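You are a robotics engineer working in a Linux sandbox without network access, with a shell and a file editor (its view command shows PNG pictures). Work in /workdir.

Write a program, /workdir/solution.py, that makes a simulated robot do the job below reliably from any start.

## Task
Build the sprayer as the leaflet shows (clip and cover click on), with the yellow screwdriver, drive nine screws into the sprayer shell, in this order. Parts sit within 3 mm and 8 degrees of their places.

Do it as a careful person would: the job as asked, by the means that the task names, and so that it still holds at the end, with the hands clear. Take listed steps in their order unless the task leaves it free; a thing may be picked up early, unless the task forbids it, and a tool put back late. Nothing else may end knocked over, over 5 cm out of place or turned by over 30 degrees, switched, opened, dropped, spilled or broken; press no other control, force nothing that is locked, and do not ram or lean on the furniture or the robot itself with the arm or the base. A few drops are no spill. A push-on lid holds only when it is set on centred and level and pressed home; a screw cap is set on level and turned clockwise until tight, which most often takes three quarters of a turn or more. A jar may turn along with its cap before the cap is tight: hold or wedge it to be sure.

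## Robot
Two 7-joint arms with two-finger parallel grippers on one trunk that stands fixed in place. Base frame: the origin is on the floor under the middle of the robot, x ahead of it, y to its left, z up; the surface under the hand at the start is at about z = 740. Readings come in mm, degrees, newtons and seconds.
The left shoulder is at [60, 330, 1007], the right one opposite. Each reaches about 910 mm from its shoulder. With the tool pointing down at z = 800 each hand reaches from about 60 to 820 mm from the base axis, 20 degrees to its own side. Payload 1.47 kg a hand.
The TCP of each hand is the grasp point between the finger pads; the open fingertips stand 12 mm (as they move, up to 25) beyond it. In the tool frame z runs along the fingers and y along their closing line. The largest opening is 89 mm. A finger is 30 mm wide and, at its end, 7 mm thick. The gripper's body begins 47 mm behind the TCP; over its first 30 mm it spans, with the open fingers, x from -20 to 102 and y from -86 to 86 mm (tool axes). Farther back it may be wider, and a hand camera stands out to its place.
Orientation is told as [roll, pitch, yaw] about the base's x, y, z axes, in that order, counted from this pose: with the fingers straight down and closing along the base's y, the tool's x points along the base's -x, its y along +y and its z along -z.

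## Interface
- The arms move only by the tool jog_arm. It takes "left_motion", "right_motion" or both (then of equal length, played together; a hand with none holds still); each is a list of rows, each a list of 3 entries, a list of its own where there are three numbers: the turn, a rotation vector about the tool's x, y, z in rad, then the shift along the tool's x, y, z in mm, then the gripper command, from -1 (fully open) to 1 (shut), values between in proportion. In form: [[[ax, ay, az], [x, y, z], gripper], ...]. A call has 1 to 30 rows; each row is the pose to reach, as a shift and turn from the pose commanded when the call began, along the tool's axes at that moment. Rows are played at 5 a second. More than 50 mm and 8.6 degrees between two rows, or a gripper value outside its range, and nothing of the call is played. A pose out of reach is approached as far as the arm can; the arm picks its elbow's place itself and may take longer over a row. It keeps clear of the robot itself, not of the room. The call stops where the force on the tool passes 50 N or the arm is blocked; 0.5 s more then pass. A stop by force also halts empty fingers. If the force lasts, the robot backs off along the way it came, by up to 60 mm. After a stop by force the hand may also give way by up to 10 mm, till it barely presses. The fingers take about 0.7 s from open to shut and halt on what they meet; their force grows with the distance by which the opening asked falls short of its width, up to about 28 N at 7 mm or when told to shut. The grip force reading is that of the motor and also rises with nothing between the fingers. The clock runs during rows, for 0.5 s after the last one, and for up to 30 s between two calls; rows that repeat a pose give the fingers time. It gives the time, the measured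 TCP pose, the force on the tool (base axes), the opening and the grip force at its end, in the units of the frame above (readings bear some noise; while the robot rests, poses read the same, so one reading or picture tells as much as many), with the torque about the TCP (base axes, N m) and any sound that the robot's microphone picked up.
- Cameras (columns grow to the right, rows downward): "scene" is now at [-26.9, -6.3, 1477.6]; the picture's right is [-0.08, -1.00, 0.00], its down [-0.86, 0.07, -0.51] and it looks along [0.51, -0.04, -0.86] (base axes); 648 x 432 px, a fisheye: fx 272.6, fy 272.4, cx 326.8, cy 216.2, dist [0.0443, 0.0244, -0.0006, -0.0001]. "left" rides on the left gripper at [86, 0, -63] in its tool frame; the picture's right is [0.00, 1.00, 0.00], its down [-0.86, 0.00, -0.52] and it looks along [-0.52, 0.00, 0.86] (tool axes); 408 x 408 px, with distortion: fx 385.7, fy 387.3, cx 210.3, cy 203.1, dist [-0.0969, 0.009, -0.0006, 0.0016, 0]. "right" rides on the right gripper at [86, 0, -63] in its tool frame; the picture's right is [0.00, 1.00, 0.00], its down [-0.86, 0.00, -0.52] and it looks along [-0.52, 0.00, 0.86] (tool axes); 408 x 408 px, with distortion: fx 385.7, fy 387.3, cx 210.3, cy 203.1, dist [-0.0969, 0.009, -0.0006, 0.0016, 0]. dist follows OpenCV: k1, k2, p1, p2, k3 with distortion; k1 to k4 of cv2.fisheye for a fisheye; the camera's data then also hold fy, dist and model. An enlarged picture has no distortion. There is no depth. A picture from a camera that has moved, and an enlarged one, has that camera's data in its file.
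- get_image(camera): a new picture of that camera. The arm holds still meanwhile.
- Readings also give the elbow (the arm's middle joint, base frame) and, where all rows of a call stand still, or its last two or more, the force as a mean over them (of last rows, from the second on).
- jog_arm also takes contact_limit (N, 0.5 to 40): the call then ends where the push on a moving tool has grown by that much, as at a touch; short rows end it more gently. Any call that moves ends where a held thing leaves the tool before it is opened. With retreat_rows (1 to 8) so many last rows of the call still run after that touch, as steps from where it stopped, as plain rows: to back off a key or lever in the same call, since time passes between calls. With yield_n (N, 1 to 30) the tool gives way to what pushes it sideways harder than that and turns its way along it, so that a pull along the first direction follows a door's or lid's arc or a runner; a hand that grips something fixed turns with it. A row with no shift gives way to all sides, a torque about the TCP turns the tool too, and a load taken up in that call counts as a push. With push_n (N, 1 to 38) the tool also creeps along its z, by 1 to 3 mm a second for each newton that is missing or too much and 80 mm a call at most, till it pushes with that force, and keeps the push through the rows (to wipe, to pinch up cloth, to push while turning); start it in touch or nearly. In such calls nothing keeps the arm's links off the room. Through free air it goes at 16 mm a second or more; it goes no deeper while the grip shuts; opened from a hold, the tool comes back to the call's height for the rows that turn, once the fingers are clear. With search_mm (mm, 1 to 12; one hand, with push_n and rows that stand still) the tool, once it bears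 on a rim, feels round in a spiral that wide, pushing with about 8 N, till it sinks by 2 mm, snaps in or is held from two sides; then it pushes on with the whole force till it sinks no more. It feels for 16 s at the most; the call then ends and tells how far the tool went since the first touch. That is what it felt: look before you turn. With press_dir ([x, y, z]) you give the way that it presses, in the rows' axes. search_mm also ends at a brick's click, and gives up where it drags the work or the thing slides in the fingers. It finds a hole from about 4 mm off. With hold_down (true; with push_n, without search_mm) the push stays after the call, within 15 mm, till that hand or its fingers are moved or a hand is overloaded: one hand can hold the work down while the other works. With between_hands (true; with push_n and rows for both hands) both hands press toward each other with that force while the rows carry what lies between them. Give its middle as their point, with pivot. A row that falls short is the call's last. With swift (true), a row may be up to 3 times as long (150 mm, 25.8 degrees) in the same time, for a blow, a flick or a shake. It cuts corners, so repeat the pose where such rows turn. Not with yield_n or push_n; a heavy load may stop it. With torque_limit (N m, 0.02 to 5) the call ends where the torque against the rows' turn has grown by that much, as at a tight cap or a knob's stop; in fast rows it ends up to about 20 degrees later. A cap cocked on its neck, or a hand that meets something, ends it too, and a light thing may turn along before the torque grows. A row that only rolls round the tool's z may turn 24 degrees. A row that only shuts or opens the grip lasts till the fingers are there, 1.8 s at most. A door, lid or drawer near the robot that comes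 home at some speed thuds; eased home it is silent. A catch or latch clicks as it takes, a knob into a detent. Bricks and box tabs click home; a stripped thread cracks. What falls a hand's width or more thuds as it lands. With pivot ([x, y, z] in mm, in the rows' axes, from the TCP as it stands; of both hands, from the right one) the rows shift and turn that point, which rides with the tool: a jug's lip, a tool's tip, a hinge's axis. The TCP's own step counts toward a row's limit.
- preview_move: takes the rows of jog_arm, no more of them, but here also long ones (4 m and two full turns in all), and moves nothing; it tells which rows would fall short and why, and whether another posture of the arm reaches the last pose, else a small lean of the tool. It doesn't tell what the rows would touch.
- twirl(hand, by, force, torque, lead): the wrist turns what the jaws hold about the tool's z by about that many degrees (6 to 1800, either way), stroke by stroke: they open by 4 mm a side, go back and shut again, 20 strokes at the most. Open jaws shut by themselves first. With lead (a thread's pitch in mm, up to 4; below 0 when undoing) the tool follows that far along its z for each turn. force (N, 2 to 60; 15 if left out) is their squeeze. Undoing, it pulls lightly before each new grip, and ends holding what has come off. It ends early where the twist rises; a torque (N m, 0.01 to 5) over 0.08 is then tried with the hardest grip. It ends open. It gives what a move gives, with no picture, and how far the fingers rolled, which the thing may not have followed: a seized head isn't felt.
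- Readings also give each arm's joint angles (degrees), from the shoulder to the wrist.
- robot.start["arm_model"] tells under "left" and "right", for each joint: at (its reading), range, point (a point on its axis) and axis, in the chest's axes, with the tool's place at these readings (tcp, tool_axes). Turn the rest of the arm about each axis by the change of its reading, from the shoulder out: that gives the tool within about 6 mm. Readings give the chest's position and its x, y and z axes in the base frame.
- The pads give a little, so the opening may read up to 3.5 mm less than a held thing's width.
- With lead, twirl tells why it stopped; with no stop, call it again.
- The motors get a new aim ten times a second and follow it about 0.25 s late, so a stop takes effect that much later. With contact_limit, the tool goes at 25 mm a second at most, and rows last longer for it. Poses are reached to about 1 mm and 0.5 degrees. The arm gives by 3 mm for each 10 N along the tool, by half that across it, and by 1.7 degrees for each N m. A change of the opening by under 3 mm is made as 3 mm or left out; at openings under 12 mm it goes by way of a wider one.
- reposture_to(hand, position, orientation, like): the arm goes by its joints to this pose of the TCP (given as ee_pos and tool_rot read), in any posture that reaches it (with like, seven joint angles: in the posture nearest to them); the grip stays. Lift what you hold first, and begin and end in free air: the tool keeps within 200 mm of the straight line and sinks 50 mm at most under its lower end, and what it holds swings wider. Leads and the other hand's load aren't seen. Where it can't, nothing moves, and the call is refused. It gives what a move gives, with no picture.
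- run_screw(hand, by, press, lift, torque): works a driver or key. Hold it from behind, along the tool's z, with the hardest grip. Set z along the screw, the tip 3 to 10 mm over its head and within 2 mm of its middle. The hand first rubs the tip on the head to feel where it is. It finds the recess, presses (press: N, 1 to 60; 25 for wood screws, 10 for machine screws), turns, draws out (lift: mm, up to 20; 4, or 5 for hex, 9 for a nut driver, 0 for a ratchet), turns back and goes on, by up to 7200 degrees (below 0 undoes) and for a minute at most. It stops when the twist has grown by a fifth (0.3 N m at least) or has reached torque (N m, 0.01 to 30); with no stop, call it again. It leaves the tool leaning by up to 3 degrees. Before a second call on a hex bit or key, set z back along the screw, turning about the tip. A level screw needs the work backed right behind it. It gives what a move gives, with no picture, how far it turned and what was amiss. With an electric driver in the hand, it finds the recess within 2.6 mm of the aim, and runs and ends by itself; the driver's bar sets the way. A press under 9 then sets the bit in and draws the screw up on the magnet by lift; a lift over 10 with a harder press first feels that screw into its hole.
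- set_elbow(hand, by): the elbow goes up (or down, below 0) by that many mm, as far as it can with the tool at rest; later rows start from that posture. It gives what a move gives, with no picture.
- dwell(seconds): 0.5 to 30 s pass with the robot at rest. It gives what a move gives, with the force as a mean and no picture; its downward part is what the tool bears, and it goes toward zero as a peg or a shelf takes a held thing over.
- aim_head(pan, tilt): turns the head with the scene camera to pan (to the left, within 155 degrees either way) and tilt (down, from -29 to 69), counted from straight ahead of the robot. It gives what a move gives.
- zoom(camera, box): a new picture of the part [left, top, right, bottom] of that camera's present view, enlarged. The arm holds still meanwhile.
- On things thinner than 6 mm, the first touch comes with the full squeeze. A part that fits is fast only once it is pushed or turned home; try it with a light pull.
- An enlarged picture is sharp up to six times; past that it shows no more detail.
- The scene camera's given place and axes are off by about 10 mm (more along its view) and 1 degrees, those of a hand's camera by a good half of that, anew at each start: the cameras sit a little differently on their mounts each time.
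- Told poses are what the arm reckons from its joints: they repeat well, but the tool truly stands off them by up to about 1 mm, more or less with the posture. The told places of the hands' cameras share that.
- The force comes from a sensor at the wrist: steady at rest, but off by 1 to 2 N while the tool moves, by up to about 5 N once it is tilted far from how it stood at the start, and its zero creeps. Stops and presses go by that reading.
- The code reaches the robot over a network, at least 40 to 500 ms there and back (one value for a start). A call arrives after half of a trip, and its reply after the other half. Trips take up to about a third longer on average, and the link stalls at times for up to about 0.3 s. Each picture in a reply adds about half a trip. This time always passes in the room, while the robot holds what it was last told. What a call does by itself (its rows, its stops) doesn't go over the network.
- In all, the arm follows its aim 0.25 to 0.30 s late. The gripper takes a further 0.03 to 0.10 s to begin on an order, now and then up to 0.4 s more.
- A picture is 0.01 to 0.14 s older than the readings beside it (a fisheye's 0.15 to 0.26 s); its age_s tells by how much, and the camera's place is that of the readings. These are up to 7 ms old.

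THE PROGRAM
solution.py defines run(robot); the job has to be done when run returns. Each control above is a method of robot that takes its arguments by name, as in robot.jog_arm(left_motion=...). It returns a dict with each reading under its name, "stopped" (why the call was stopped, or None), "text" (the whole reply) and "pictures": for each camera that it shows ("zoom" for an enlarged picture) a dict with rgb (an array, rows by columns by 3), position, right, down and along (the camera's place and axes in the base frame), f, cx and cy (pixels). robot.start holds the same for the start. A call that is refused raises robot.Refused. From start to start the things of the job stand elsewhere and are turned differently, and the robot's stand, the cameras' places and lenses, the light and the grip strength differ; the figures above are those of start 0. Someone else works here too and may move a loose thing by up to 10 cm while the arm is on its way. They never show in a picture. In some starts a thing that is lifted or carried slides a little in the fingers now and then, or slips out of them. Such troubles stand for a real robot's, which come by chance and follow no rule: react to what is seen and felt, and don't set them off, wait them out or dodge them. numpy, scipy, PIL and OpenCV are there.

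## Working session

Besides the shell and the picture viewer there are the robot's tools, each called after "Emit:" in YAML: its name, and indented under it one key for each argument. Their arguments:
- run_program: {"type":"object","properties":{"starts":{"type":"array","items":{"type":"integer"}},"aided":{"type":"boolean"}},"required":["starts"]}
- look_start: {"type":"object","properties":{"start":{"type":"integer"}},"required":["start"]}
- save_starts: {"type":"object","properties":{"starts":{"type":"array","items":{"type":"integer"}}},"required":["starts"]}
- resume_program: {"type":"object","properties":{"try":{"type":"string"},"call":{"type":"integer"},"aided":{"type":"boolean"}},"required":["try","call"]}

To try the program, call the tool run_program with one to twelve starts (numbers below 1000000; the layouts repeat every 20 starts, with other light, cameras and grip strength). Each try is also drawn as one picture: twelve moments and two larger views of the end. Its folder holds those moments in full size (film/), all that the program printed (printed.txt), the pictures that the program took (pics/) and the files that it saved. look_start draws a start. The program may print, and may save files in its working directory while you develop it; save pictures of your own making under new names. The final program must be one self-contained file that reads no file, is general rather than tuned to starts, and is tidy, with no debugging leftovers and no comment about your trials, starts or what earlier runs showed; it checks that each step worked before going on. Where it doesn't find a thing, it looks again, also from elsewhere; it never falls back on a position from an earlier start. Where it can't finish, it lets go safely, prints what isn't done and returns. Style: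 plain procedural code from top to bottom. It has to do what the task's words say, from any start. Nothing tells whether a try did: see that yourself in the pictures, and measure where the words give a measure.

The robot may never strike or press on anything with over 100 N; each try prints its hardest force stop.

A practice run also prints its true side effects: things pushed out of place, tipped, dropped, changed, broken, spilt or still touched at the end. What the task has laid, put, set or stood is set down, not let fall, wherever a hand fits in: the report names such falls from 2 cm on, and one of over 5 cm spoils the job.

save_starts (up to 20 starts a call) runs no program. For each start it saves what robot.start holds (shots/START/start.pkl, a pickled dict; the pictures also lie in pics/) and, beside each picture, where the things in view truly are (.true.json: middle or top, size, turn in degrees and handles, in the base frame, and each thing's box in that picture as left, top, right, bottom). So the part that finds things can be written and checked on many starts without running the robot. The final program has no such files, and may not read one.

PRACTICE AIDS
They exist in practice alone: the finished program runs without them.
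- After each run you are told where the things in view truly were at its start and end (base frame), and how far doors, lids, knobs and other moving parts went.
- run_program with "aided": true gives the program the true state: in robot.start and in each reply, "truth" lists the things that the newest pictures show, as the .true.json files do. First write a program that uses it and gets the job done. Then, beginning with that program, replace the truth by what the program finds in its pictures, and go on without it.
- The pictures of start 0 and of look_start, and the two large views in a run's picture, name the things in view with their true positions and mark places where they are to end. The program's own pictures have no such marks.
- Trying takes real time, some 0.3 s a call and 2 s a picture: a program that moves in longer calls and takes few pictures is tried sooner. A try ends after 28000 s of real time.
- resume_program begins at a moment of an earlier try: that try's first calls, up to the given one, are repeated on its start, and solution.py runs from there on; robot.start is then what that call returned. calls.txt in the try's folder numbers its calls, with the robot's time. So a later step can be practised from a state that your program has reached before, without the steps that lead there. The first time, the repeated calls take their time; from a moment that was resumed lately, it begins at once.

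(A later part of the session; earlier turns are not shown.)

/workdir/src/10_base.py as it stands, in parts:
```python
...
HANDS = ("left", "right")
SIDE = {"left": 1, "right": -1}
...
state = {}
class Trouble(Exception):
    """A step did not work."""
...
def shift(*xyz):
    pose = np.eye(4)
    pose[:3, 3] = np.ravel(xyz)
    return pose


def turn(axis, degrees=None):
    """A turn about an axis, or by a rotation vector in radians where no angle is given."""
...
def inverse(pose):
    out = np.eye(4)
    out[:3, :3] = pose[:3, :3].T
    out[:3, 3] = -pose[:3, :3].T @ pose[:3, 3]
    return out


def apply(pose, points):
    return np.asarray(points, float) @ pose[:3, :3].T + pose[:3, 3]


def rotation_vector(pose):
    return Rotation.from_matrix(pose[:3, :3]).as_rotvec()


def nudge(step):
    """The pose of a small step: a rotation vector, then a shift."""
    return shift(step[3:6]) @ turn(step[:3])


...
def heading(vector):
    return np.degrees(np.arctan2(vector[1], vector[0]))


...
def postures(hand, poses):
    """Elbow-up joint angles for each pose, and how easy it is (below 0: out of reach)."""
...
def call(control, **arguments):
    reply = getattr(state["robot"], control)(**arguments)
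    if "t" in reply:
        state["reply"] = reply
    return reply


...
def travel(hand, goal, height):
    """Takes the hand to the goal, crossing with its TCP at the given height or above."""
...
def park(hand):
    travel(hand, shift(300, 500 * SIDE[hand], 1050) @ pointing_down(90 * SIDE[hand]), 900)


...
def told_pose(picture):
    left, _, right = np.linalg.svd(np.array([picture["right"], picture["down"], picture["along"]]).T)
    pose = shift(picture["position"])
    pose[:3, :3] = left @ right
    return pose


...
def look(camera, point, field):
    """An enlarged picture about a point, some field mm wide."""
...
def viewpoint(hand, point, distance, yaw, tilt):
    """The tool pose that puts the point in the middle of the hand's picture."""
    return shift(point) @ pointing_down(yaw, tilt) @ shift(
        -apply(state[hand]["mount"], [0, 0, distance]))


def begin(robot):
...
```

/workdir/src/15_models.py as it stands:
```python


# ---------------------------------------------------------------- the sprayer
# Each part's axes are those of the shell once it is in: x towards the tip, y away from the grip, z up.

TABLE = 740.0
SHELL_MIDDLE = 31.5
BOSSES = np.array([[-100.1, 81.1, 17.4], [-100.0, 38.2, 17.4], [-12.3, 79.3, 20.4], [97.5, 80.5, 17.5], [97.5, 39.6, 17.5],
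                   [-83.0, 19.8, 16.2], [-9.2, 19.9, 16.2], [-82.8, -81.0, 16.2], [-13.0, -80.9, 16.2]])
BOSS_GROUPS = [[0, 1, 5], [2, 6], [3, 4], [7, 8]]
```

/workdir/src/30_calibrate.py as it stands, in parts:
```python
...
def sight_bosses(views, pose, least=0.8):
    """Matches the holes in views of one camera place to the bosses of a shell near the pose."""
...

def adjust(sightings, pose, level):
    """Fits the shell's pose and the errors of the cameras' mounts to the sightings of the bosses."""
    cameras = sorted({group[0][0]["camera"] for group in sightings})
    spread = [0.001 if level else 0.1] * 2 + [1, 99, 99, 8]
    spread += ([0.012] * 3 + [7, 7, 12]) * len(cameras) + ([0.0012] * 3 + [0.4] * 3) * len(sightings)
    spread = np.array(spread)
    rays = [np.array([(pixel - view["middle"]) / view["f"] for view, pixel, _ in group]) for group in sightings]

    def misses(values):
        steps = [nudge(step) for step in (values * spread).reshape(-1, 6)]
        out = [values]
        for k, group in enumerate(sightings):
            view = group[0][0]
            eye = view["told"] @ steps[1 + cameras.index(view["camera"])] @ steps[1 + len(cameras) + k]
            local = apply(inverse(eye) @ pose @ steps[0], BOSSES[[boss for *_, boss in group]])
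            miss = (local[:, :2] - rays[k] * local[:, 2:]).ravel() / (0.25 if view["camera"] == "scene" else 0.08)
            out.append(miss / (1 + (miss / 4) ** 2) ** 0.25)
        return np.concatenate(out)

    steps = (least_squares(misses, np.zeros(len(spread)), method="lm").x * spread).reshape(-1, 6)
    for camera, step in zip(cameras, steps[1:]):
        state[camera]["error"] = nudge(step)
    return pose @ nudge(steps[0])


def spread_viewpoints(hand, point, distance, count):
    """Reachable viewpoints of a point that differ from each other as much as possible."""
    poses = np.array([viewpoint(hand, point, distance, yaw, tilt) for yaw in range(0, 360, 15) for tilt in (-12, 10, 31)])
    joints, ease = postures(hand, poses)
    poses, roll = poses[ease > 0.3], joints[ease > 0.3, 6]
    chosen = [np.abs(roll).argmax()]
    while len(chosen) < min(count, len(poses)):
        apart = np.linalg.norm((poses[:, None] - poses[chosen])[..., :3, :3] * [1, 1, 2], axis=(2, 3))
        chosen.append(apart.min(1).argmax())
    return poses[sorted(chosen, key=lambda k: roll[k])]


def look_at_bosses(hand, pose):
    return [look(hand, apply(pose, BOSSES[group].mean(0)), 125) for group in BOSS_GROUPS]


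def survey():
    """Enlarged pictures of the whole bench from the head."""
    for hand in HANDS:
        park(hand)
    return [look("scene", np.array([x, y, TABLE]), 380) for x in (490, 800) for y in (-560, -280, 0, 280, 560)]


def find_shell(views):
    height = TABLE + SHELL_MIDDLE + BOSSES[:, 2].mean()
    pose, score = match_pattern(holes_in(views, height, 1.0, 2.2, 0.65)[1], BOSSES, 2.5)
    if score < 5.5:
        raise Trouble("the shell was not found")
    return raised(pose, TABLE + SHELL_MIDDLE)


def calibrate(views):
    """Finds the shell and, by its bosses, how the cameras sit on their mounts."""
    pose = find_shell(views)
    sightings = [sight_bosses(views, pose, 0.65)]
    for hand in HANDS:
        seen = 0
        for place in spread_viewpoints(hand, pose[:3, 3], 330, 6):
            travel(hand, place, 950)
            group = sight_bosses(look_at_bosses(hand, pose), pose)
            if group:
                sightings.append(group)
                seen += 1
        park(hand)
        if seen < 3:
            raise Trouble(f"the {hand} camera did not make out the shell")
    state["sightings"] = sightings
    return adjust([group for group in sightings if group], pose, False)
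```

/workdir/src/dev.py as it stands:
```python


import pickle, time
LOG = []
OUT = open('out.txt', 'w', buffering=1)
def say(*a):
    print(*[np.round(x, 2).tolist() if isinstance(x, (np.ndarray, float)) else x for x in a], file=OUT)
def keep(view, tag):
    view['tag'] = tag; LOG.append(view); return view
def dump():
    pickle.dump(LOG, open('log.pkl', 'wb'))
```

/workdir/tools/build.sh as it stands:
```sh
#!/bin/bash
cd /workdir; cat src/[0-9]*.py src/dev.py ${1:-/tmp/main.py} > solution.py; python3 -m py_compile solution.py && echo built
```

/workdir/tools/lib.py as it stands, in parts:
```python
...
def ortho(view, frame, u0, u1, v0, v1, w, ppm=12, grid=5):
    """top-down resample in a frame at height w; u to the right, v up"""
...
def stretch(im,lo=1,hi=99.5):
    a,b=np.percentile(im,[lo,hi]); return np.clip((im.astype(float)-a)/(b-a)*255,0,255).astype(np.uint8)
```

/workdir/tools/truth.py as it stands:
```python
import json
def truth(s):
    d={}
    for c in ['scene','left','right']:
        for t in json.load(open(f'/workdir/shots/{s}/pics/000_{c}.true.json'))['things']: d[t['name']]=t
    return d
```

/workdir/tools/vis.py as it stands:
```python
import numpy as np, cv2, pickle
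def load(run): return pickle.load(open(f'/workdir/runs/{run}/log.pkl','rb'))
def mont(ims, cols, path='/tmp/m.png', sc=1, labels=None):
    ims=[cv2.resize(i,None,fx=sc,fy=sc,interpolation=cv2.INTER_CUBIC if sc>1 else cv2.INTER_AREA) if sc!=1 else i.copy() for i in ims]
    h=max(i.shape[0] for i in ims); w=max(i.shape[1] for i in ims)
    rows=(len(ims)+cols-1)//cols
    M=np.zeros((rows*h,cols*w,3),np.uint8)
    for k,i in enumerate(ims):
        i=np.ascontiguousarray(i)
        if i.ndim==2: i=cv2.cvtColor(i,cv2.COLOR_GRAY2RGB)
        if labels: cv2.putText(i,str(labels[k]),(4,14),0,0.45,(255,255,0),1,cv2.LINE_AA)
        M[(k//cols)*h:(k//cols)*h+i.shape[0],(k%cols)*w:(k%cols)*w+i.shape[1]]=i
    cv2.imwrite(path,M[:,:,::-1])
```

```bash
cd /workdir; cat > /tmp/a.py <<'E'
exec(open('/workdir/tools/lib.py').read())
# joint estimate of the boss pattern from several starts, each hand with its own shell pose
import itertools
sets=[]
L=load('010_start7'); S=L[-1]['shell']; state.update(L[-1]['state']); G=L[-1]['sightings']
for h in HANDS: sets.append((S,state[h]['error'],[g for g in G if g[0][0]['camera']==h]))
B0=BOSSES.copy()
def grp(L,S,E,h):
    out=[]
    for tag,vs in itertools.groupby([v for v in L if v['tag'].startswith('s '+h)],lambda v:v['tag']):
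        vs=[dict(v,pose=v['told']@E) for v in vs]
        g=sight_bosses(vs,S)
        if len(g)>=6: out.append(g)
    return out
from truth import truth
for s in (17,11):
    L2=load(f'008_start{s}'); c=truth(s)['sprayer shell']['centre']; S2=shift(c[0],c[1],771.5)@turn(Z,-90)
    for h in HANDS: sets.append((S2,np.eye(4),grp(L2,S2,np.eye(4),h)))
print([len(s[2]) for s in sets])
nG=sum(len(s[2]) for s in sets)
def unpack(x): return B0+x[:27].reshape(9,3)
sp=np.r_[np.ones(27)*1.0,np.concatenate([[0.001,0.001,.1,9,9,9]+[0.012]*3+[7,7,12]+([0.0012]*3+[0.4]*3)*len(s[2]) for s in sets])]
def res(z):
    x=z*sp; B=unpack(x); st=[nudge(a) for a in x[27:].reshape(-1,6)]; i=0; out=[z]
    for S_,E,Gs in sets:
        P=S_@st[i]; E_=st[i+1]; i+=2
        for g in Gs:
            eye=g[0][0]['told']@E_@st[i]; i+=1
            loc=apply(inverse(eye)@P,B[[k for *_,k in g]]); r=np.array([(p-v['middle'])/v['f'] for v,p,_ in g])
            m=(loc[:,:2]-r*loc[:,2:]).ravel()/0.04; out.append(m/(1+(m/3)**2)**.25)
    return np.concatenate(out)
r=least_squares(res,np.zeros(len(sp)),method='lm'); B=unpack(r.x*sp)
print('rms',r.fun[len(sp):].std()*0.04)
a=B[[0,1]].mean(0); b=B[[3,4]].mean(0); T=turn(Z,-heading(b-a)); B=apply(T,B); B[:,1]+=60-B[[0,1,3,4],1].mean(); print(B)
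E
python3 /tmp/a.py
```

```text
[6, 6, 7, 8, 4, 7]
rms 0.034832571961282
[[-99.73  81.39  17.34]
 [-99.73  38.61  17.36]
 [-12.16  79.38  20.39]
 [ 97.27  80.39  17.56]
 [ 97.26  39.61  17.59]
 [-82.82  20.21  16.15]
 [ -9.17  20.19  16.19]
 [-82.79 -80.3   16.19]
 [-13.15 -80.3   16.23]]
```

```bash
cd /workdir; python3 - <<'E'
s=open('src/15_models.py').read()
i=s.index('BOSSES = '); j=s.index('BOSS_GROUPS')
s=s[:i]+'''BOSSES = np.array([[-100, 81.5, 17.4], [-100, 38.5, 17.4], [-12, 79.5, 20.4], [98, 80.5, 17.6], [98, 39.5, 17.6],
                   [-83, 20, 16.2], [-9, 20, 16.2], [-83, -81, 16.2], [-13, -81, 16.2]])
'''+s[j:]
open('src/15_models.py','w').write(s)
E
cat > /tmp/a.py <<'E'
exec(open('/workdir/tools/lib.py').read())
from scipy import ndimage as ni
L=load('010_start7'); S=L[-1]['shell']; state.update(L[-1]['state']); G=L[-1]['sightings']
S=adjust([g for g in G if g[0][0]['camera']=='right'],shift(S[:3,3])@turn(Z,heading(S[:3,0])),True); print(S[:3,3],heading(S[:3,0]),state['right']['error'][:3,3])
for v in L:
    if v['tag'].startswith(('seat','whole')): v['pose']=v['told']@state['right']['error']
pickle.dump((S,[v for v in L if v['tag'].startswith(('seat','whole'))]),open('/tmp/seats.pkl','wb'))
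spots = [(-80, 60), (-45, 60), (0, 60), (40, 60), (82, 60), (-74, 3), (-74, -66), (-28, 22)]
ims=[]
ws=np.arange(-14,22,0.25); ppm=8; R=25
for k,(u,v) in enumerate(spots):
    V=[x for x in L if x['tag'].startswith(f'seat {k} ')]
    vol=[]; G=[]
    for x in V:
        g=x['rgb'][...,1].astype(np.float32); g=g/np.percentile(g,98.5)
        G.append(dict(x,rgb=g))
    for w in ws:
        O=np.array([ortho(x,S,u-R,u+R,v-R,v+R,w,ppm,0) for x in G])
        B=np.clip((O-(0.72 if k<5 else 0.55))/0.2,0,1); B[O==0]=np.nan
        vol.append(np.nanmean(B,0)**3)
    vol=np.nan_to_num(np.array(vol))
    sm=ni.gaussian_filter(vol,(1,4,4))
    best=sm.argmax(0); val=np.take_along_axis(vol,best[None],0)[0]
    lab,n=ni.label(val>0.4)
    print('seat',k)
    for j in range(1,n+1):
        m=lab==j
        if m.sum()<25 or m.sum()>3000: continue
        md=ni.binary_dilation(m,iterations=3)
        prof=vol[:,md].sum(1); iw=prof.argmax()
        mm=(vol[iw]>0.2)&md; r,c=np.nonzero(mm)
        if len(r) and ws[iw]>-3: print('  u %.1f..%.1f v %.1f..%.1f w %.2f'%(u-R+c.min()/ppm,u-R+(c.max()+1)/ppm,v+R-(r.max()+1)/ppm,v+R-r.min()/ppm,ws[iw]))
V={x['tag']:x for x in L}
mont([stretch(ortho(V['seat 5 -90 31'],S,-94,-54,-10,26,4,14)),stretch(ortho(V['seat 6 -90 31'],S,-94,-54,-82,-46,4,14)),stretch(ortho(V['seat 7 -90 31'],S,-54,-16,4,40,6,14))],3)
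E
python3 /tmp/a.py 2>/dev/null
```

```text
[554.45 -99.2  772.01] -89.99159743116454 [ 5.01  4.39 -0.32]
seat 0
  u -102.6..-97.5 v 78.9..84.0 w 17.75
  u -101.4..-99.5 v 80.9..82.8 w 15.75
  u -82.0..-70.8 v 72.8..77.0 w 5.00
  u -84.9..-84.4 v 72.8..76.9 w 8.75
  u -69.2..-68.2 v 72.8..76.8 w 8.75
  u -90.9..-87.9 v 72.9..74.8 w 5.75
  u -65.1..-62.2 v 73.2..74.6 w 5.75
  u -94.2..-93.6 v 54.0..65.9 w 3.75
  u -59.5..-58.9 v 54.0..65.9 w 3.75
  u -57.2..-56.8 v 54.0..65.9 w 2.75
  u -84.9..-84.4 v 43.0..47.1 w 8.75
  u -82.1..-70.4 v 43.0..47.1 w 4.75
  u -69.5..-68.2 v 43.0..47.2 w 8.75
  u -90.9..-87.9 v 45.2..46.0 w 6.00
  u -65.2..-62.4 v 45.2..45.9 w 6.00
  u -102.8..-97.5 v 35.8..41.1 w 17.75
  u -101.4..-99.5 v 37.4..39.2 w 15.50
seat 1
  u -43.1..-37.0 v 84.5..85.0 w 10.75
  u -70.0..-68.1 v 72.8..77.0 w 8.75
  u -53.9..-50.8 v 73.4..75.8 w 2.75
  u -31.5..-28.2 v 73.4..75.8 w 2.75
  u -65.2..-62.2 v 72.2..74.8 w 5.50
  u -59.9..-58.8 v 54.0..66.0 w 3.75
  u -57.2..-56.6 v 54.0..66.0 w 3.00
  u -25.6..-24.9 v 54.1..66.0 w 3.00
  u -21.1..-20.6 v 59.8..62.8 w 4.75
  u -70.0..-68.1 v 43.0..47.2 w 8.75
  u -65.2..-62.2 v 45.4..46.0 w 6.00
  u -53.9..-50.9 v 44.2..45.0 w 3.00
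  u -31.2..-28.2 v 44.4..45.0 w 3.00
seat 2
  u -14.9..-9.5 v 76.9..82.0 w 21.00
  u -13.6..-12.1 v 78.4..80.4 w 18.75
  u 21.6..22.1 v 60.0..65.8 w 4.25
  u -17.8..-14.9 v 62.0..62.9 w 5.00
  u 10.6..13.6 v 62.0..62.9 w 5.00
  u 16.1..16.9 v 57.1..62.9 w 5.00
  u -21.2..-20.6 v 57.1..62.8 w 5.00
  u -17.9..-15.0 v 57.0..57.8 w 5.00
  u 10.8..13.5 v 57.1..57.8 w 5.00
  u 21.6..22.1 v 54.4..57.4 w 4.25
  u 21.6..25.0 v 35.0..35.5 w 10.75
seat 3
  u 46.8..52.9 v 84.5..85.0 w 10.75
  u 25.1..28.1 v 70.2..72.9 w 5.50
  u 49.6..52.8 v 70.4..72.8 w 5.50
  u 63.2..65.0 v 68.9..69.6 w 7.00
  u 21.8..22.4 v 54.1..66.1 w 3.75
  u 55.2..56.1 v 54.1..66.0 w 3.75
  u 59.9..60.2 v 54.1..65.9 w 3.00
  u 16.2..17.0 v 57.1..62.9 w 4.50
  u 25.1..28.1 v 47.2..48.0 w 6.00
  u 49.8..52.6 v 47.2..48.0 w 6.00
  u 21.9..28.0 v 35.0..35.6 w 10.50
seat 4
  u 95.2..100.5 v 78.0..83.1 w 18.00
  u 97.0..98.1 v 79.6..81.6 w 15.50
  u 97.1..98.6 v 79.2..80.9 w 20.25
  u 87.5..93.4 v 77.4..78.2 w 8.75
  u 87.5..88.2 v 71.9..74.9 w 8.75
  u 92.1..93.4 v 71.9..74.9 w 8.75
  u 63.1..66.1 v 67.4..70.0 w 6.50
  u 79.8..82.8 v 67.4..69.9 w 6.75
  u 59.8..60.4 v 54.1..66.1 w 2.75
  u 85.5..86.1 v 54.1..66.0 w 3.00
  u 79.8..82.8 v 54.6..65.5 w -0.25
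  u 63.4..66.1 v 55.2..64.9 w -0.25
  u 63.1..66.2 v 50.2..51.0 w 6.75
  u 79.8..82.8 v 50.2..51.0 w 6.75
  u 87.5..88.2 v 45.2..48.2 w 8.75
  u 92.2..93.4 v 45.4..48.2 w 8.75
  u 87.5..93.4 v 42.0..42.6 w 8.75
  u 95.4..100.5 v 37.0..42.1 w 17.75
  u 97.1..98.8 v 38.8..40.6 w 20.00
seat 5
  u -84.2..-81.0 v 24.8..25.9 w 21.75
  u -49.4..-49.0 v 16.2..25.5 w 6.00
  u -86.1..-80.5 v 17.2..22.8 w 16.75
  u -83.4..-81.9 v 18.8..20.9 w 19.25
  u -85.4..-84.6 v 2.2..10.1 w 5.00
  u -81.5..-79.0 v 9.1..10.0 w -0.25
  u -71.4..-68.4 v 9.1..10.0 w -0.25
  u -87.0..-86.1 v -1.8..1.2 w 9.00
  u -61.0..-60.0 v -2.0..0.9 w 14.25
seat 6
  u -95.8..-94.4 v -41.6..-41.0 w 21.75
  u -87.0..-86.0 v -61.4..-58.4 w 9.00
  u -85.2..-84.6 v -68.6..-62.4 w 5.00
  u -96.2..-95.2 v -67.0..-64.4 w 21.50
  u -96.4..-95.0 v -70.0..-68.2 w 21.75
  u -71.4..-68.2 v -70.2..-69.5 w -0.25
  u -86.4..-80.5 v -83.8..-78.5 w 16.75
  u -89.1..-87.1 v -83.4..-81.6 w 20.50
  u -80.5..-78.4 v -88.4..-87.0 w 21.75
  u -79.2..-77.2 v -88.5..-87.1 w 21.75
  u -56.9..-51.6 v -89.4..-87.4 w 21.75
seat 7
  u -9.2..-3.0 v 44.5..47.0 w -0.50
  u -53.0..-50.5 v 43.9..46.0 w 3.25
  u -31.4..-28.2 v 44.1..45.5 w 3.00
  u -17.1..-11.0 v 38.5..40.9 w 21.75
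  u -11.9..-9.5 v 38.6..40.4 w 21.75
  u -53.0..-50.6 v 26.1..27.1 w 10.50
  u -50.1..-49.2 v 24.9..26.6 w -1.50
  u -36.9..-36.0 v 16.9..20.2 w 20.50
  u -22.4..-20.6 v 5.8..7.5 w 14.00
  u -7.5..-6.2 v -1.4..0.9 w 21.25
  u -7.5..-6.4 v -3.0..-1.0 w 21.50
```

View /tmp/m.png

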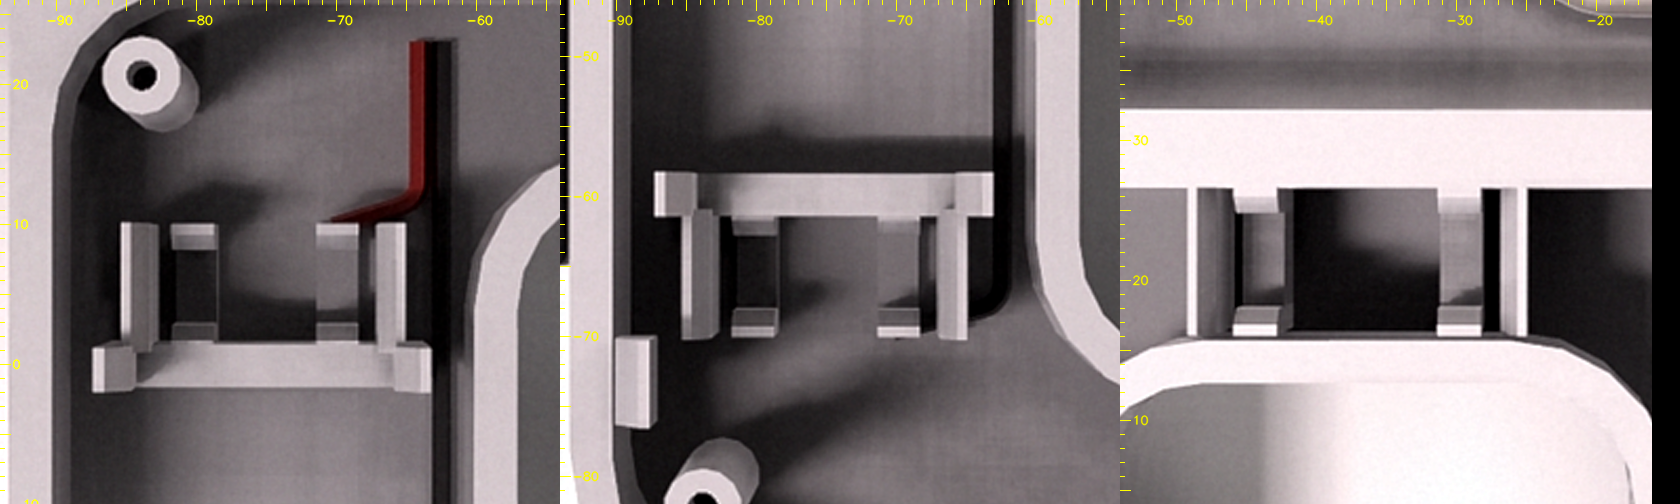

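```bash
cd /workdir
python3 - <<'E'
s=open('/workdir/src/30_calibrate.py').read()
i=s.index('def adjust'); j=s.index('def spread_viewpoints')
s=s[:i]+'''def adjust(camera, sightings, pose, freedom):
    """Fits the error of a camera's mount and the shell's pose, within its freedom, to sightings of the bosses."""
    spread = np.array(freedom + [0.012] * 3 + [7, 7, 12] + ([0.0012] * 3 + [0.4] * 3) * len(sightings))
    rays = [np.array([(pixel - view["middle"]) / view["f"] for view, pixel, _ in group]) for group in sightings]

    def misses(values):
        steps = [nudge(step) for step in (values * spread).reshape(-1, 6)]
        out = [values]
        for group, ray, jitter in zip(sightings, rays, steps[2:]):
            eye = group[0][0]["told"] @ steps[1] @ jitter
            local = apply(inverse(eye) @ pose @ steps[0], BOSSES[[boss for *_, boss in group]])
            miss = (local[:, :2] - ray * local[:, 2:]).ravel() / (0.25 if camera == "scene" else 0.06)
            out.append(miss / (1 + (miss / 4) ** 2) ** 0.25)
        return np.concatenate(out)

    steps = (least_squares(misses, np.zeros(len(spread)), method="lm").x * spread).reshape(-1, 6)
    state[camera]["error"] = nudge(steps[1])
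    return pose @ nudge(steps[0])


'''+s[j:]
i=s.index('def calibrate')
s=s[:i]+'''def calibrate(views):
    """Finds the shell as each arm reckons it and, by its bosses, how the cameras sit on their mounts."""
    pose = find_shell(views)
    from_head = sight_bosses(views, pose, 0.65)
    for hand in HANDS:
        sightings = []
        for place in spread_viewpoints(hand, pose[:3, 3], 330, 6):
            travel(hand, place, 950)
            sightings += filter(None, [sight_bosses(look_at_bosses(hand, pose), pose)])
        park(hand)
        if len(sightings) < 3:
            raise Trouble(f"the {hand} camera did not make out the shell")
        pose = state[hand]["shell"] = adjust(hand, sightings, pose, [0.1, 0.1, 1, 99, 99, 99])
    if from_head:
        adjust("scene", [from_head], pose, [0.001] * 3 + [0.5] * 3)
    for view in views:
        view["pose"] = view["told"] @ state["scene"]["error"]
'''
open('/workdir/src/30_calibrate.py','w').write(s)
E
cat >> src/dev.py <<'E'
def keep_state():
    LOG.append({'tag': 'state', 'state': {k: v for k, v in state.items() if k not in ('robot',)}})
TRUTH = {}
def note_truth(reply):
    for t in reply.get('truth') or []: TRUTH[t['name']] = t
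E
cat > /tmp/main.py <<'E'
def run(robot):
    begin(robot)
    for h in HANDS: park(h)
    call("aim_head", pan=0, tilt=55)
    r = call("get_image", camera="scene"); p = r["pictures"]["scene"]; note_truth(r)
    state["scene"].update(lens=p, told=told_pose(p))
    views = survey()
    calibrate(views)
    for h in HANDS: say(h, state[h]['shell'][:3, 3], np.degrees(rotation_vector(state[h]['shell'] @ turn(Z, 90))))
    for v in views: keep(v, 'survey')
    import json
    T = {}
    for c in ['scene','left','right']:
        for t in json.load(open('/workdir/shots/0/pics/000_%s.true.json' % c))['things']: T[t['name']] = t
    for hand, names in (('left', ['pump motor','pump head','green circuit board','line filter','brass jet','blue lamp board','red contact','black contact','sprayer cell','orange motor clip']), ('right', ['teal micro switch', 'yellow screwdriver', 'sprayer cover'])):
      for yaw, tilt in [(90, 31), (0, -25), (90, -25), (180, -25), (270, -25)]:
        for n in names:
            pt = np.array(T[n]['centre']); field = max(T[n]['size']) + 18
            goal = viewpoint(hand, pt, 200 if field < 100 else 300, yaw * SIDE[hand], tilt)
            if postures(hand, goal)[1][0] < 0: continue
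            travel(hand, goal, 870)
            keep(look(hand, pt, field), f'{n} {yaw}')
      park(hand)
    keep_state(); dump()
E
python3 - <<'E'
import json
T={}
for c in ['scene','left','right']:
    for t in json.load(open('/workdir/shots/0/pics/000_%s.true.json' % c))['things']: T[t['name']] = {'centre':t['centre'],'size':t['size']}
s=open('/tmp/main.py').read()
i=s.index('    import json'); j=s.index('    for hand, names')
open('/tmp/main.py','w').write(s[:i]+'    T = '+repr(T)+'\n'+s[j:])
E
tools/build.sh
```

```text
built
```

Emit:
run_program:
  starts: [0]

```text
start 0: the program ran to its end; ended at 212 s after 189 calls; force stops 0; side effects: none; picture: runs/011_start0/film.png
truly, at the start (base frame, mm): pump motor middle [628.0, 226.0, 760.0], turned -107.0 degrees; pump head middle [517.0, 357.0, 753.0], turned 29.0 degrees; green circuit board middle [612.0, 91.0, 763.0], turned -96.0 degrees; line filter middle [562.0, 233.0, 758.0], turned -107.0 degrees; brass jet middle [554.0, 162.0, 755.0], turned 85.0 degrees; blue lamp board middle [547.0, 94.0, 761.0], turned -96.0 degrees; red contact middle [509.0, 192.0, 762.0], turned -96.0 degrees; black contact middle [459.0, 197.0, 762.0], turned -96.0 degrees; sprayer cell middle [489.0, 250.0, 757.0], turned -96.0 degrees; teal micro switch middle [400.0, -25.0, 750.0], turned 58.0 degrees; orange motor clip middle [373.0, 224.0, 746.0], turned 131.0 degrees; sprayer cover middle [447.0, -427.0, 753.0], turned -128.0 degrees; yellow screwdriver middle [699.0, -346.0, 757.0], turned -75.0 degrees; sprayer shell middle [553.0, -100.0, 771.0], turned -90.0 degrees; grey parts board middle [544.0, 166.0, 749.0], turned -96.0 degrees; leaflet middle [819.0, 9.0, 873.0], turned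 -79.0 degrees
truly, at the end (base frame, mm): pump motor middle [628.0, 226.0, 760.0], turned -107.0 degrees; pump head middle [517.0, 357.0, 753.0], turned 29.0 degrees; green circuit board middle [612.0, 91.0, 763.0], turned -96.0 degrees; line filter middle [562.0, 233.0, 758.0], turned -107.0 degrees; brass jet middle [554.0, 162.0, 755.0], turned 85.0 degrees; blue lamp board middle [547.0, 94.0, 761.0], turned -96.0 degrees; red contact middle [509.0, 192.0, 762.0], turned -96.0 degrees; black contact middle [459.0, 197.0, 762.0], turned -96.0 degrees; sprayer cell middle [489.0, 250.0, 757.0], turned -96.0 degrees; teal micro switch middle [400.0, -25.0, 750.0], turned 58.0 degrees; orange motor clip middle [373.0, 224.0, 746.0], turned 131.0 degrees; sprayer cover middle [447.0, -427.0, 753.0], turned -128.0 degrees; yellow screwdriver middle [699.0, -346.0, 757.0], turned -75.0 degrees; sprayer shell middle [553.0, -100.0, 771.0], turned -90.0 degrees
```

```bash
cd /workdir; cat runs/011_start0/out.txt; cat > /tmp/a.py <<'E'
exec(open('/workdir/tools/lib.py').read())
L=load('011_start0'); D={v['tag']:v for v in L}
names=['pump motor','pump head','green circuit board','line filter','brass jet']
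ims=[D[f'{n} {y}']['rgb'] if f'{n} {y}' in D else np.zeros((408,408,3),np.uint8) for n in names for y in (90,0,180,270)]
print([v['tag'] for v in L if v['tag'].startswith('pump motor')])
mont(ims,4,sc=0.8)
E
python3 /tmp/a.py
```

```text
left [552.55, -99.39, 771.26] [0.1, 0.06, -0.09]
right [553.16, -100.04, 772.72] [0.14, 0.1, -0.19]
['pump motor 90', 'pump motor 90', 'pump motor 270']
```

View /tmp/m.png

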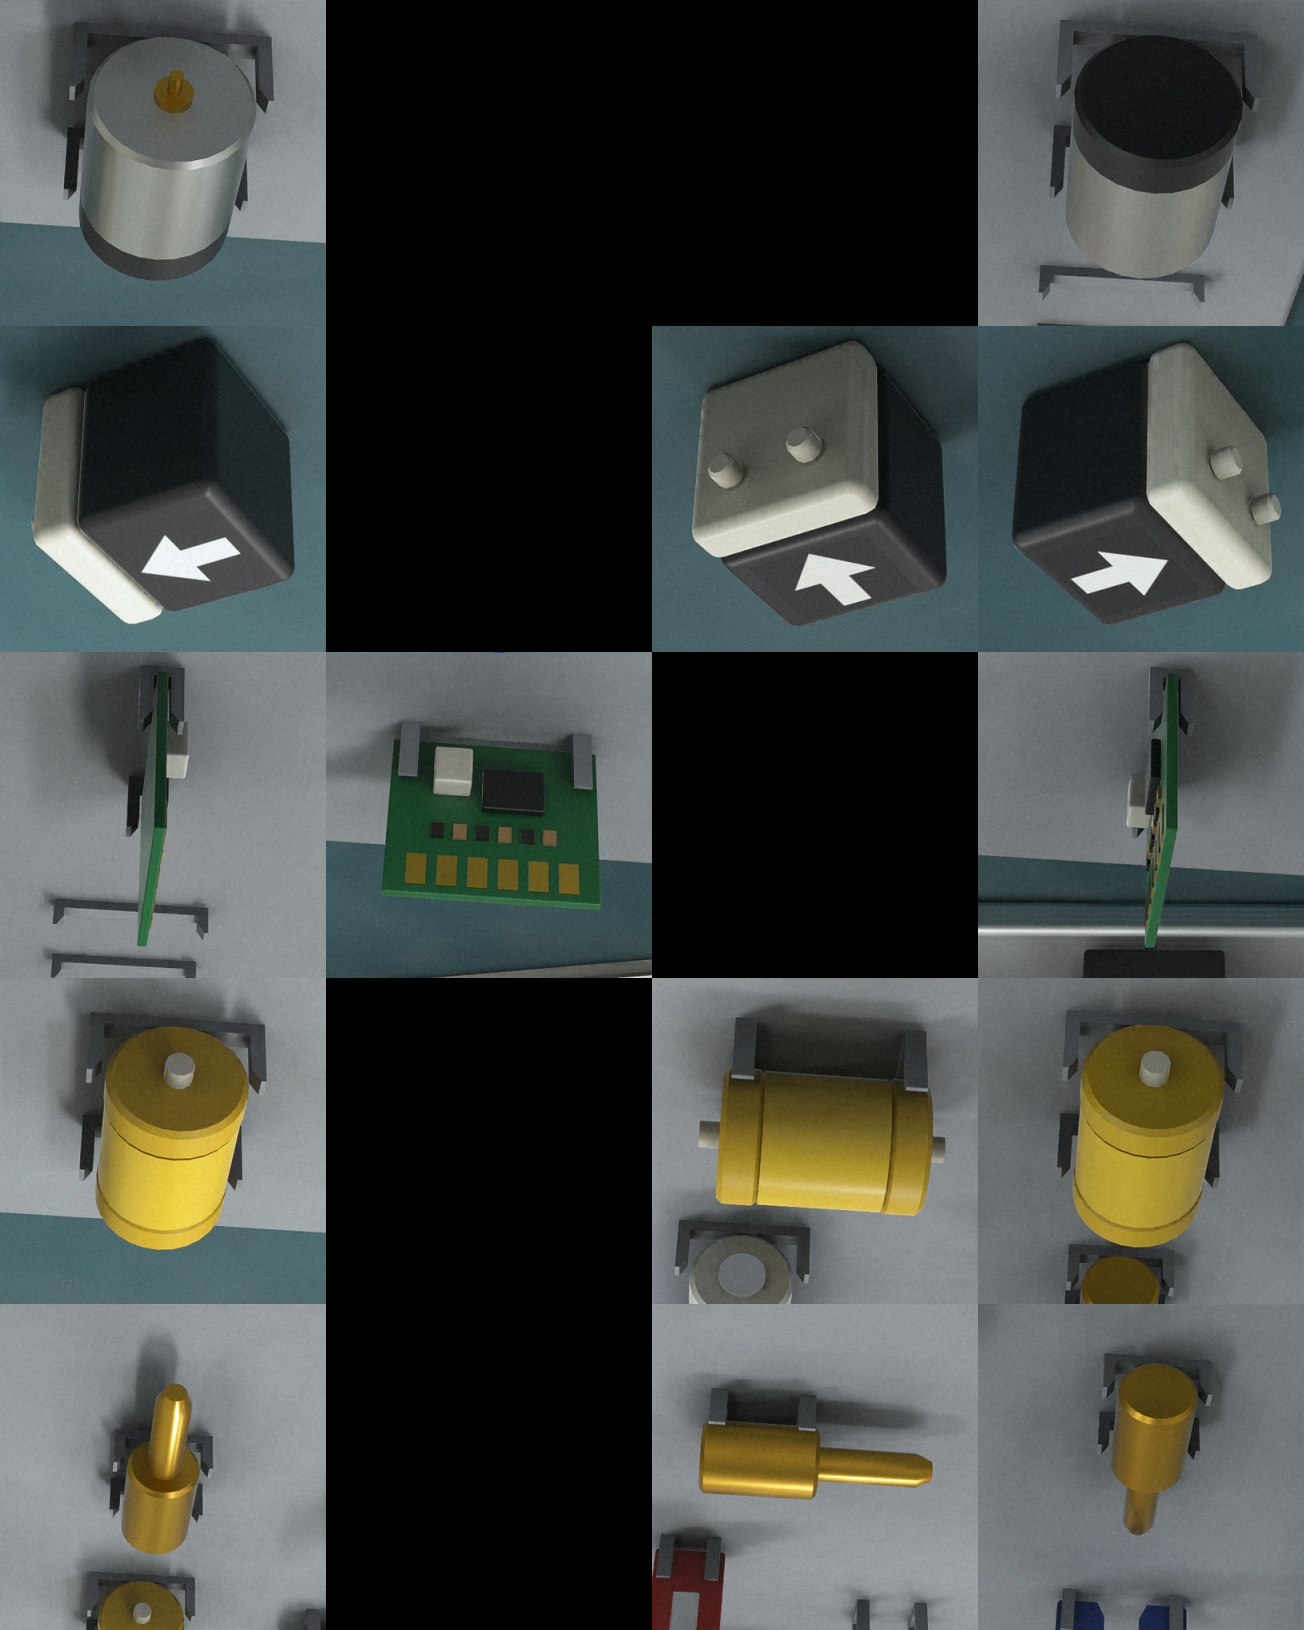

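```bash
cd /workdir; cat > /tmp/a.py <<'E'
exec(open('/workdir/tools/lib.py').read())
L=load('011_start0')
names=['blue lamp','red con','black con','sprayer cell','orange','teal']
ims=[]
for n in names:
    V=[v for v in L if v['tag'].startswith(n)]; print([v['tag'] for v in V])
    ims+=[v['rgb'] for v in V[:4]]+[np.zeros((408,408,3),np.uint8)]*(4-len(V[:4]))
mont(ims,4,sc=0.7)
V=[v for v in L if v['tag'].startswith(('yellow','sprayer cover'))]; print([v['tag'] for v in V])
mont([v['rgb'] for v in V],4,'/tmp/m2.png')
E
python3 /tmp/a.py
```

```text
['blue lamp board 90', 'blue lamp board 0', 'blue lamp board 90', 'blue lamp board 180', 'blue lamp board 270']
['red contact 90', 'red contact 90', 'red contact 180', 'red contact 270']
['black contact 90', 'black contact 90', 'black contact 180', 'black contact 270']
['sprayer cell 90', 'sprayer cell 90', 'sprayer cell 180', 'sprayer cell 270']
['orange motor clip 90', 'orange motor clip 90', 'orange motor clip 180', 'orange motor clip 270']
['teal micro switch 90', 'teal micro switch 0', 'teal micro switch 90', 'teal micro switch 180', 'teal micro switch 270']
['yellow screwdriver 90', 'sprayer cover 90', 'yellow screwdriver 90', 'sprayer cover 90', 'sprayer cover 180', 'yellow screwdriver 270', 'sprayer cover 270']
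```

View /tmp/m.png

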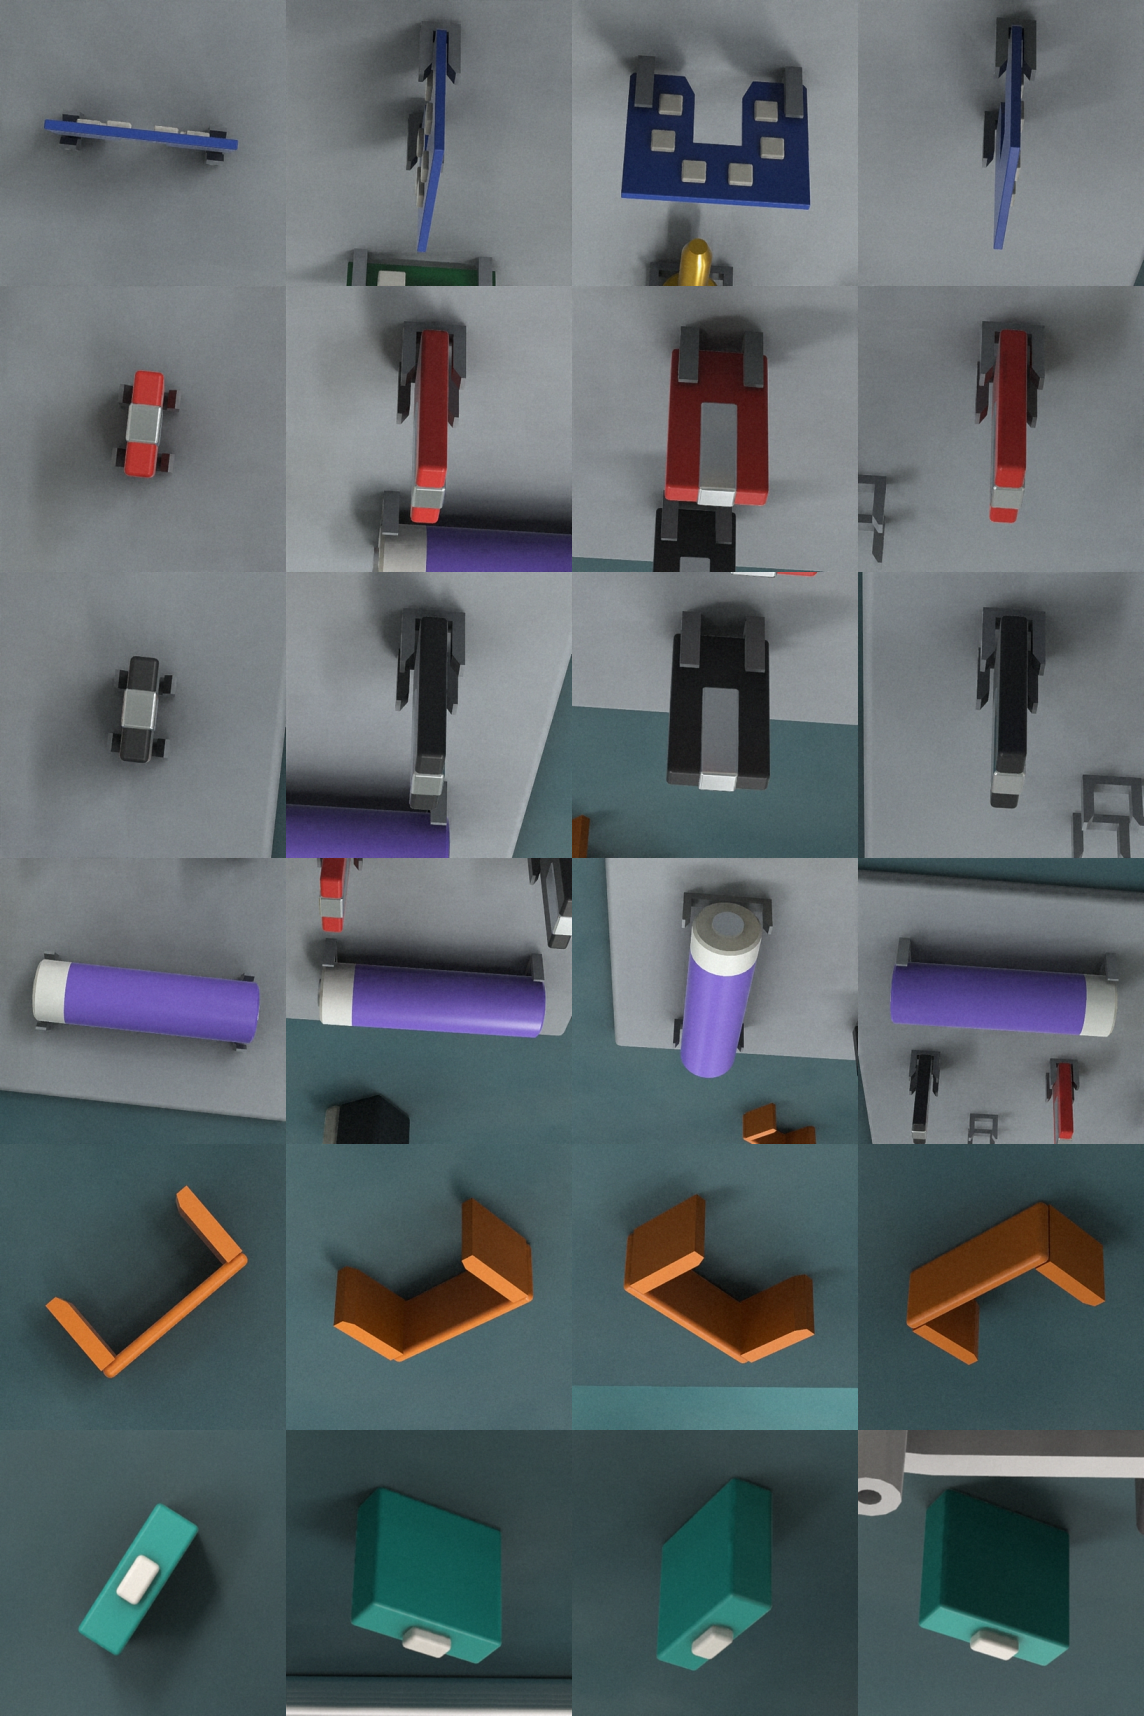

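View /tmp/m2.png

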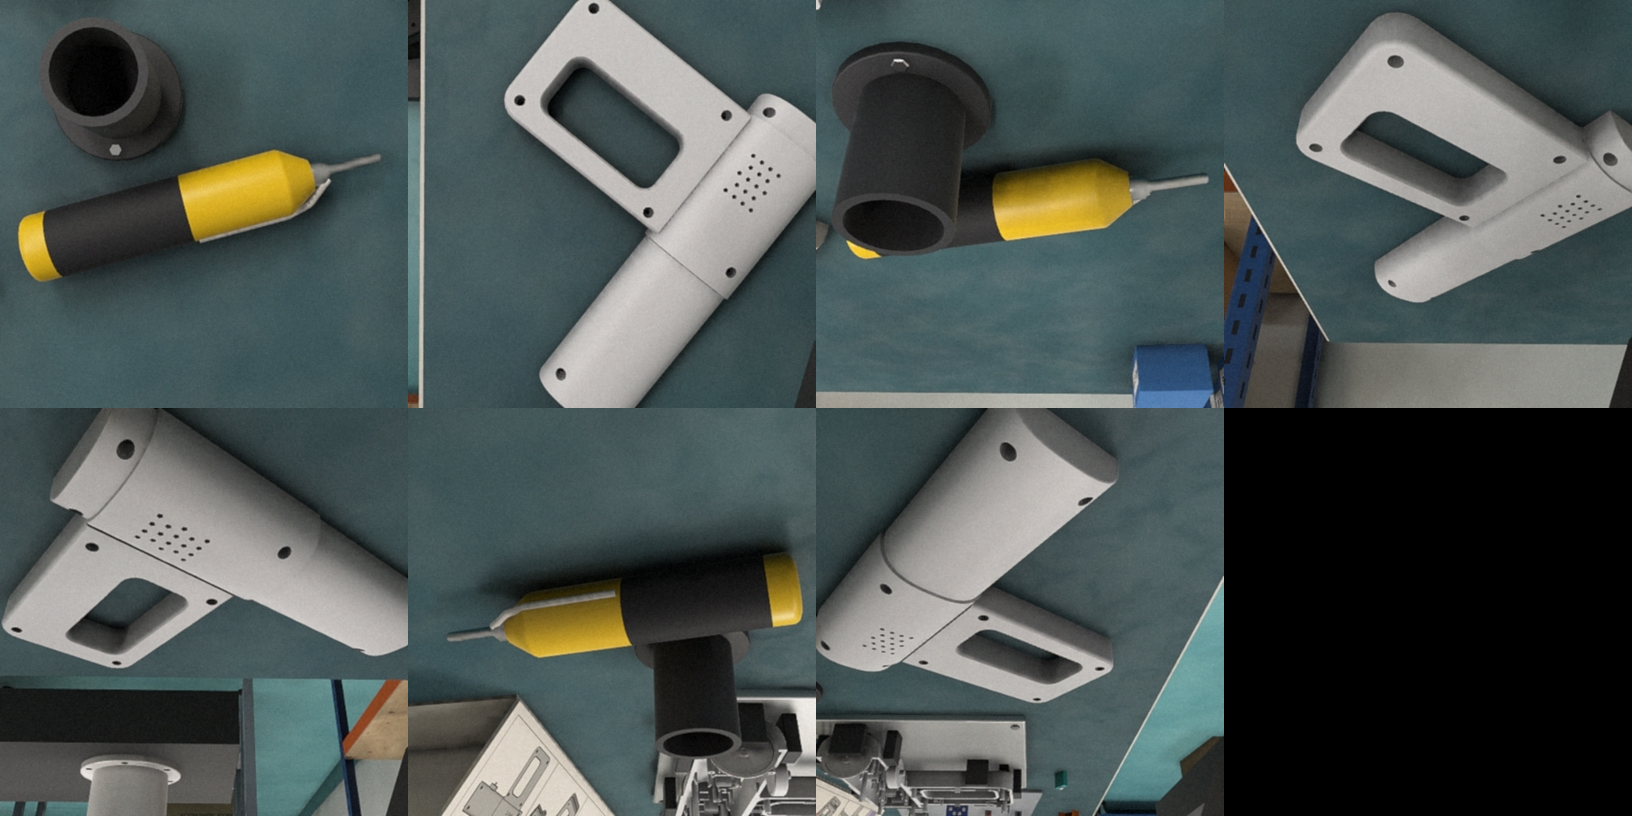

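```bash
cd /workdir; cat > /tmp/a.py <<'E'
exec(open('/workdir/tools/lib.py').read())
L=load('008_start17')
E={'left':nudge(np.r_[np.radians([.44,.30,.27]),1.7,.3,10.6]),'right':nudge(np.r_[np.radians([-.39,-.42,.33]),1.2,-3.0,4.5])}
ims=[]
for v in L:
    if v['tag'][0] in 'oO' and 'left' in v['tag']:
        v['pose']=v['told']@E[v['camera']]
        h='left' if v['camera']=='right' else 'right'
        T,w=v['hands'][h]; eye=apply(inverse(T),v['pose'][:3,3]); print(v['tag'],v['camera'],eye,w,v['f'])
        # plane facing the eye
        if abs(eye[0])>abs(eye[1]): F=T@np.array([[0,0,1,0],[1,0,0,0],[0,-1,0,0],[0,0,0,1.]]); off=np.sign(eye[0])*15
        else: F=T@np.array([[1,0,0,0],[0,0,1,0],[0,-1,0,0],[0,0,0,1.]]); off=np.sign(eye[1])*(w/2+7)
        if v['tag'][0]=='o': ims.append(stretch(ortho(v,F,-40,40,-32,48,off,7)))
        else: ims.append(stretch(ortho(v,F,-130,130,-30,230,0,2.15,10)))
mont(ims,2)
E
python3 /tmp/a.py
```

```text
o left 0 right [ 382.76    0.4  -112.4 ] 20.2 1844.0
O left 0 right [ 382.76    0.3  -112.4 ] 20.2 597.4
o left 90 right [  -1.    382.95 -111.33] 20.2 1844.0
O left 90 right [  -1.    382.95 -111.33] 20.2 597.6
```

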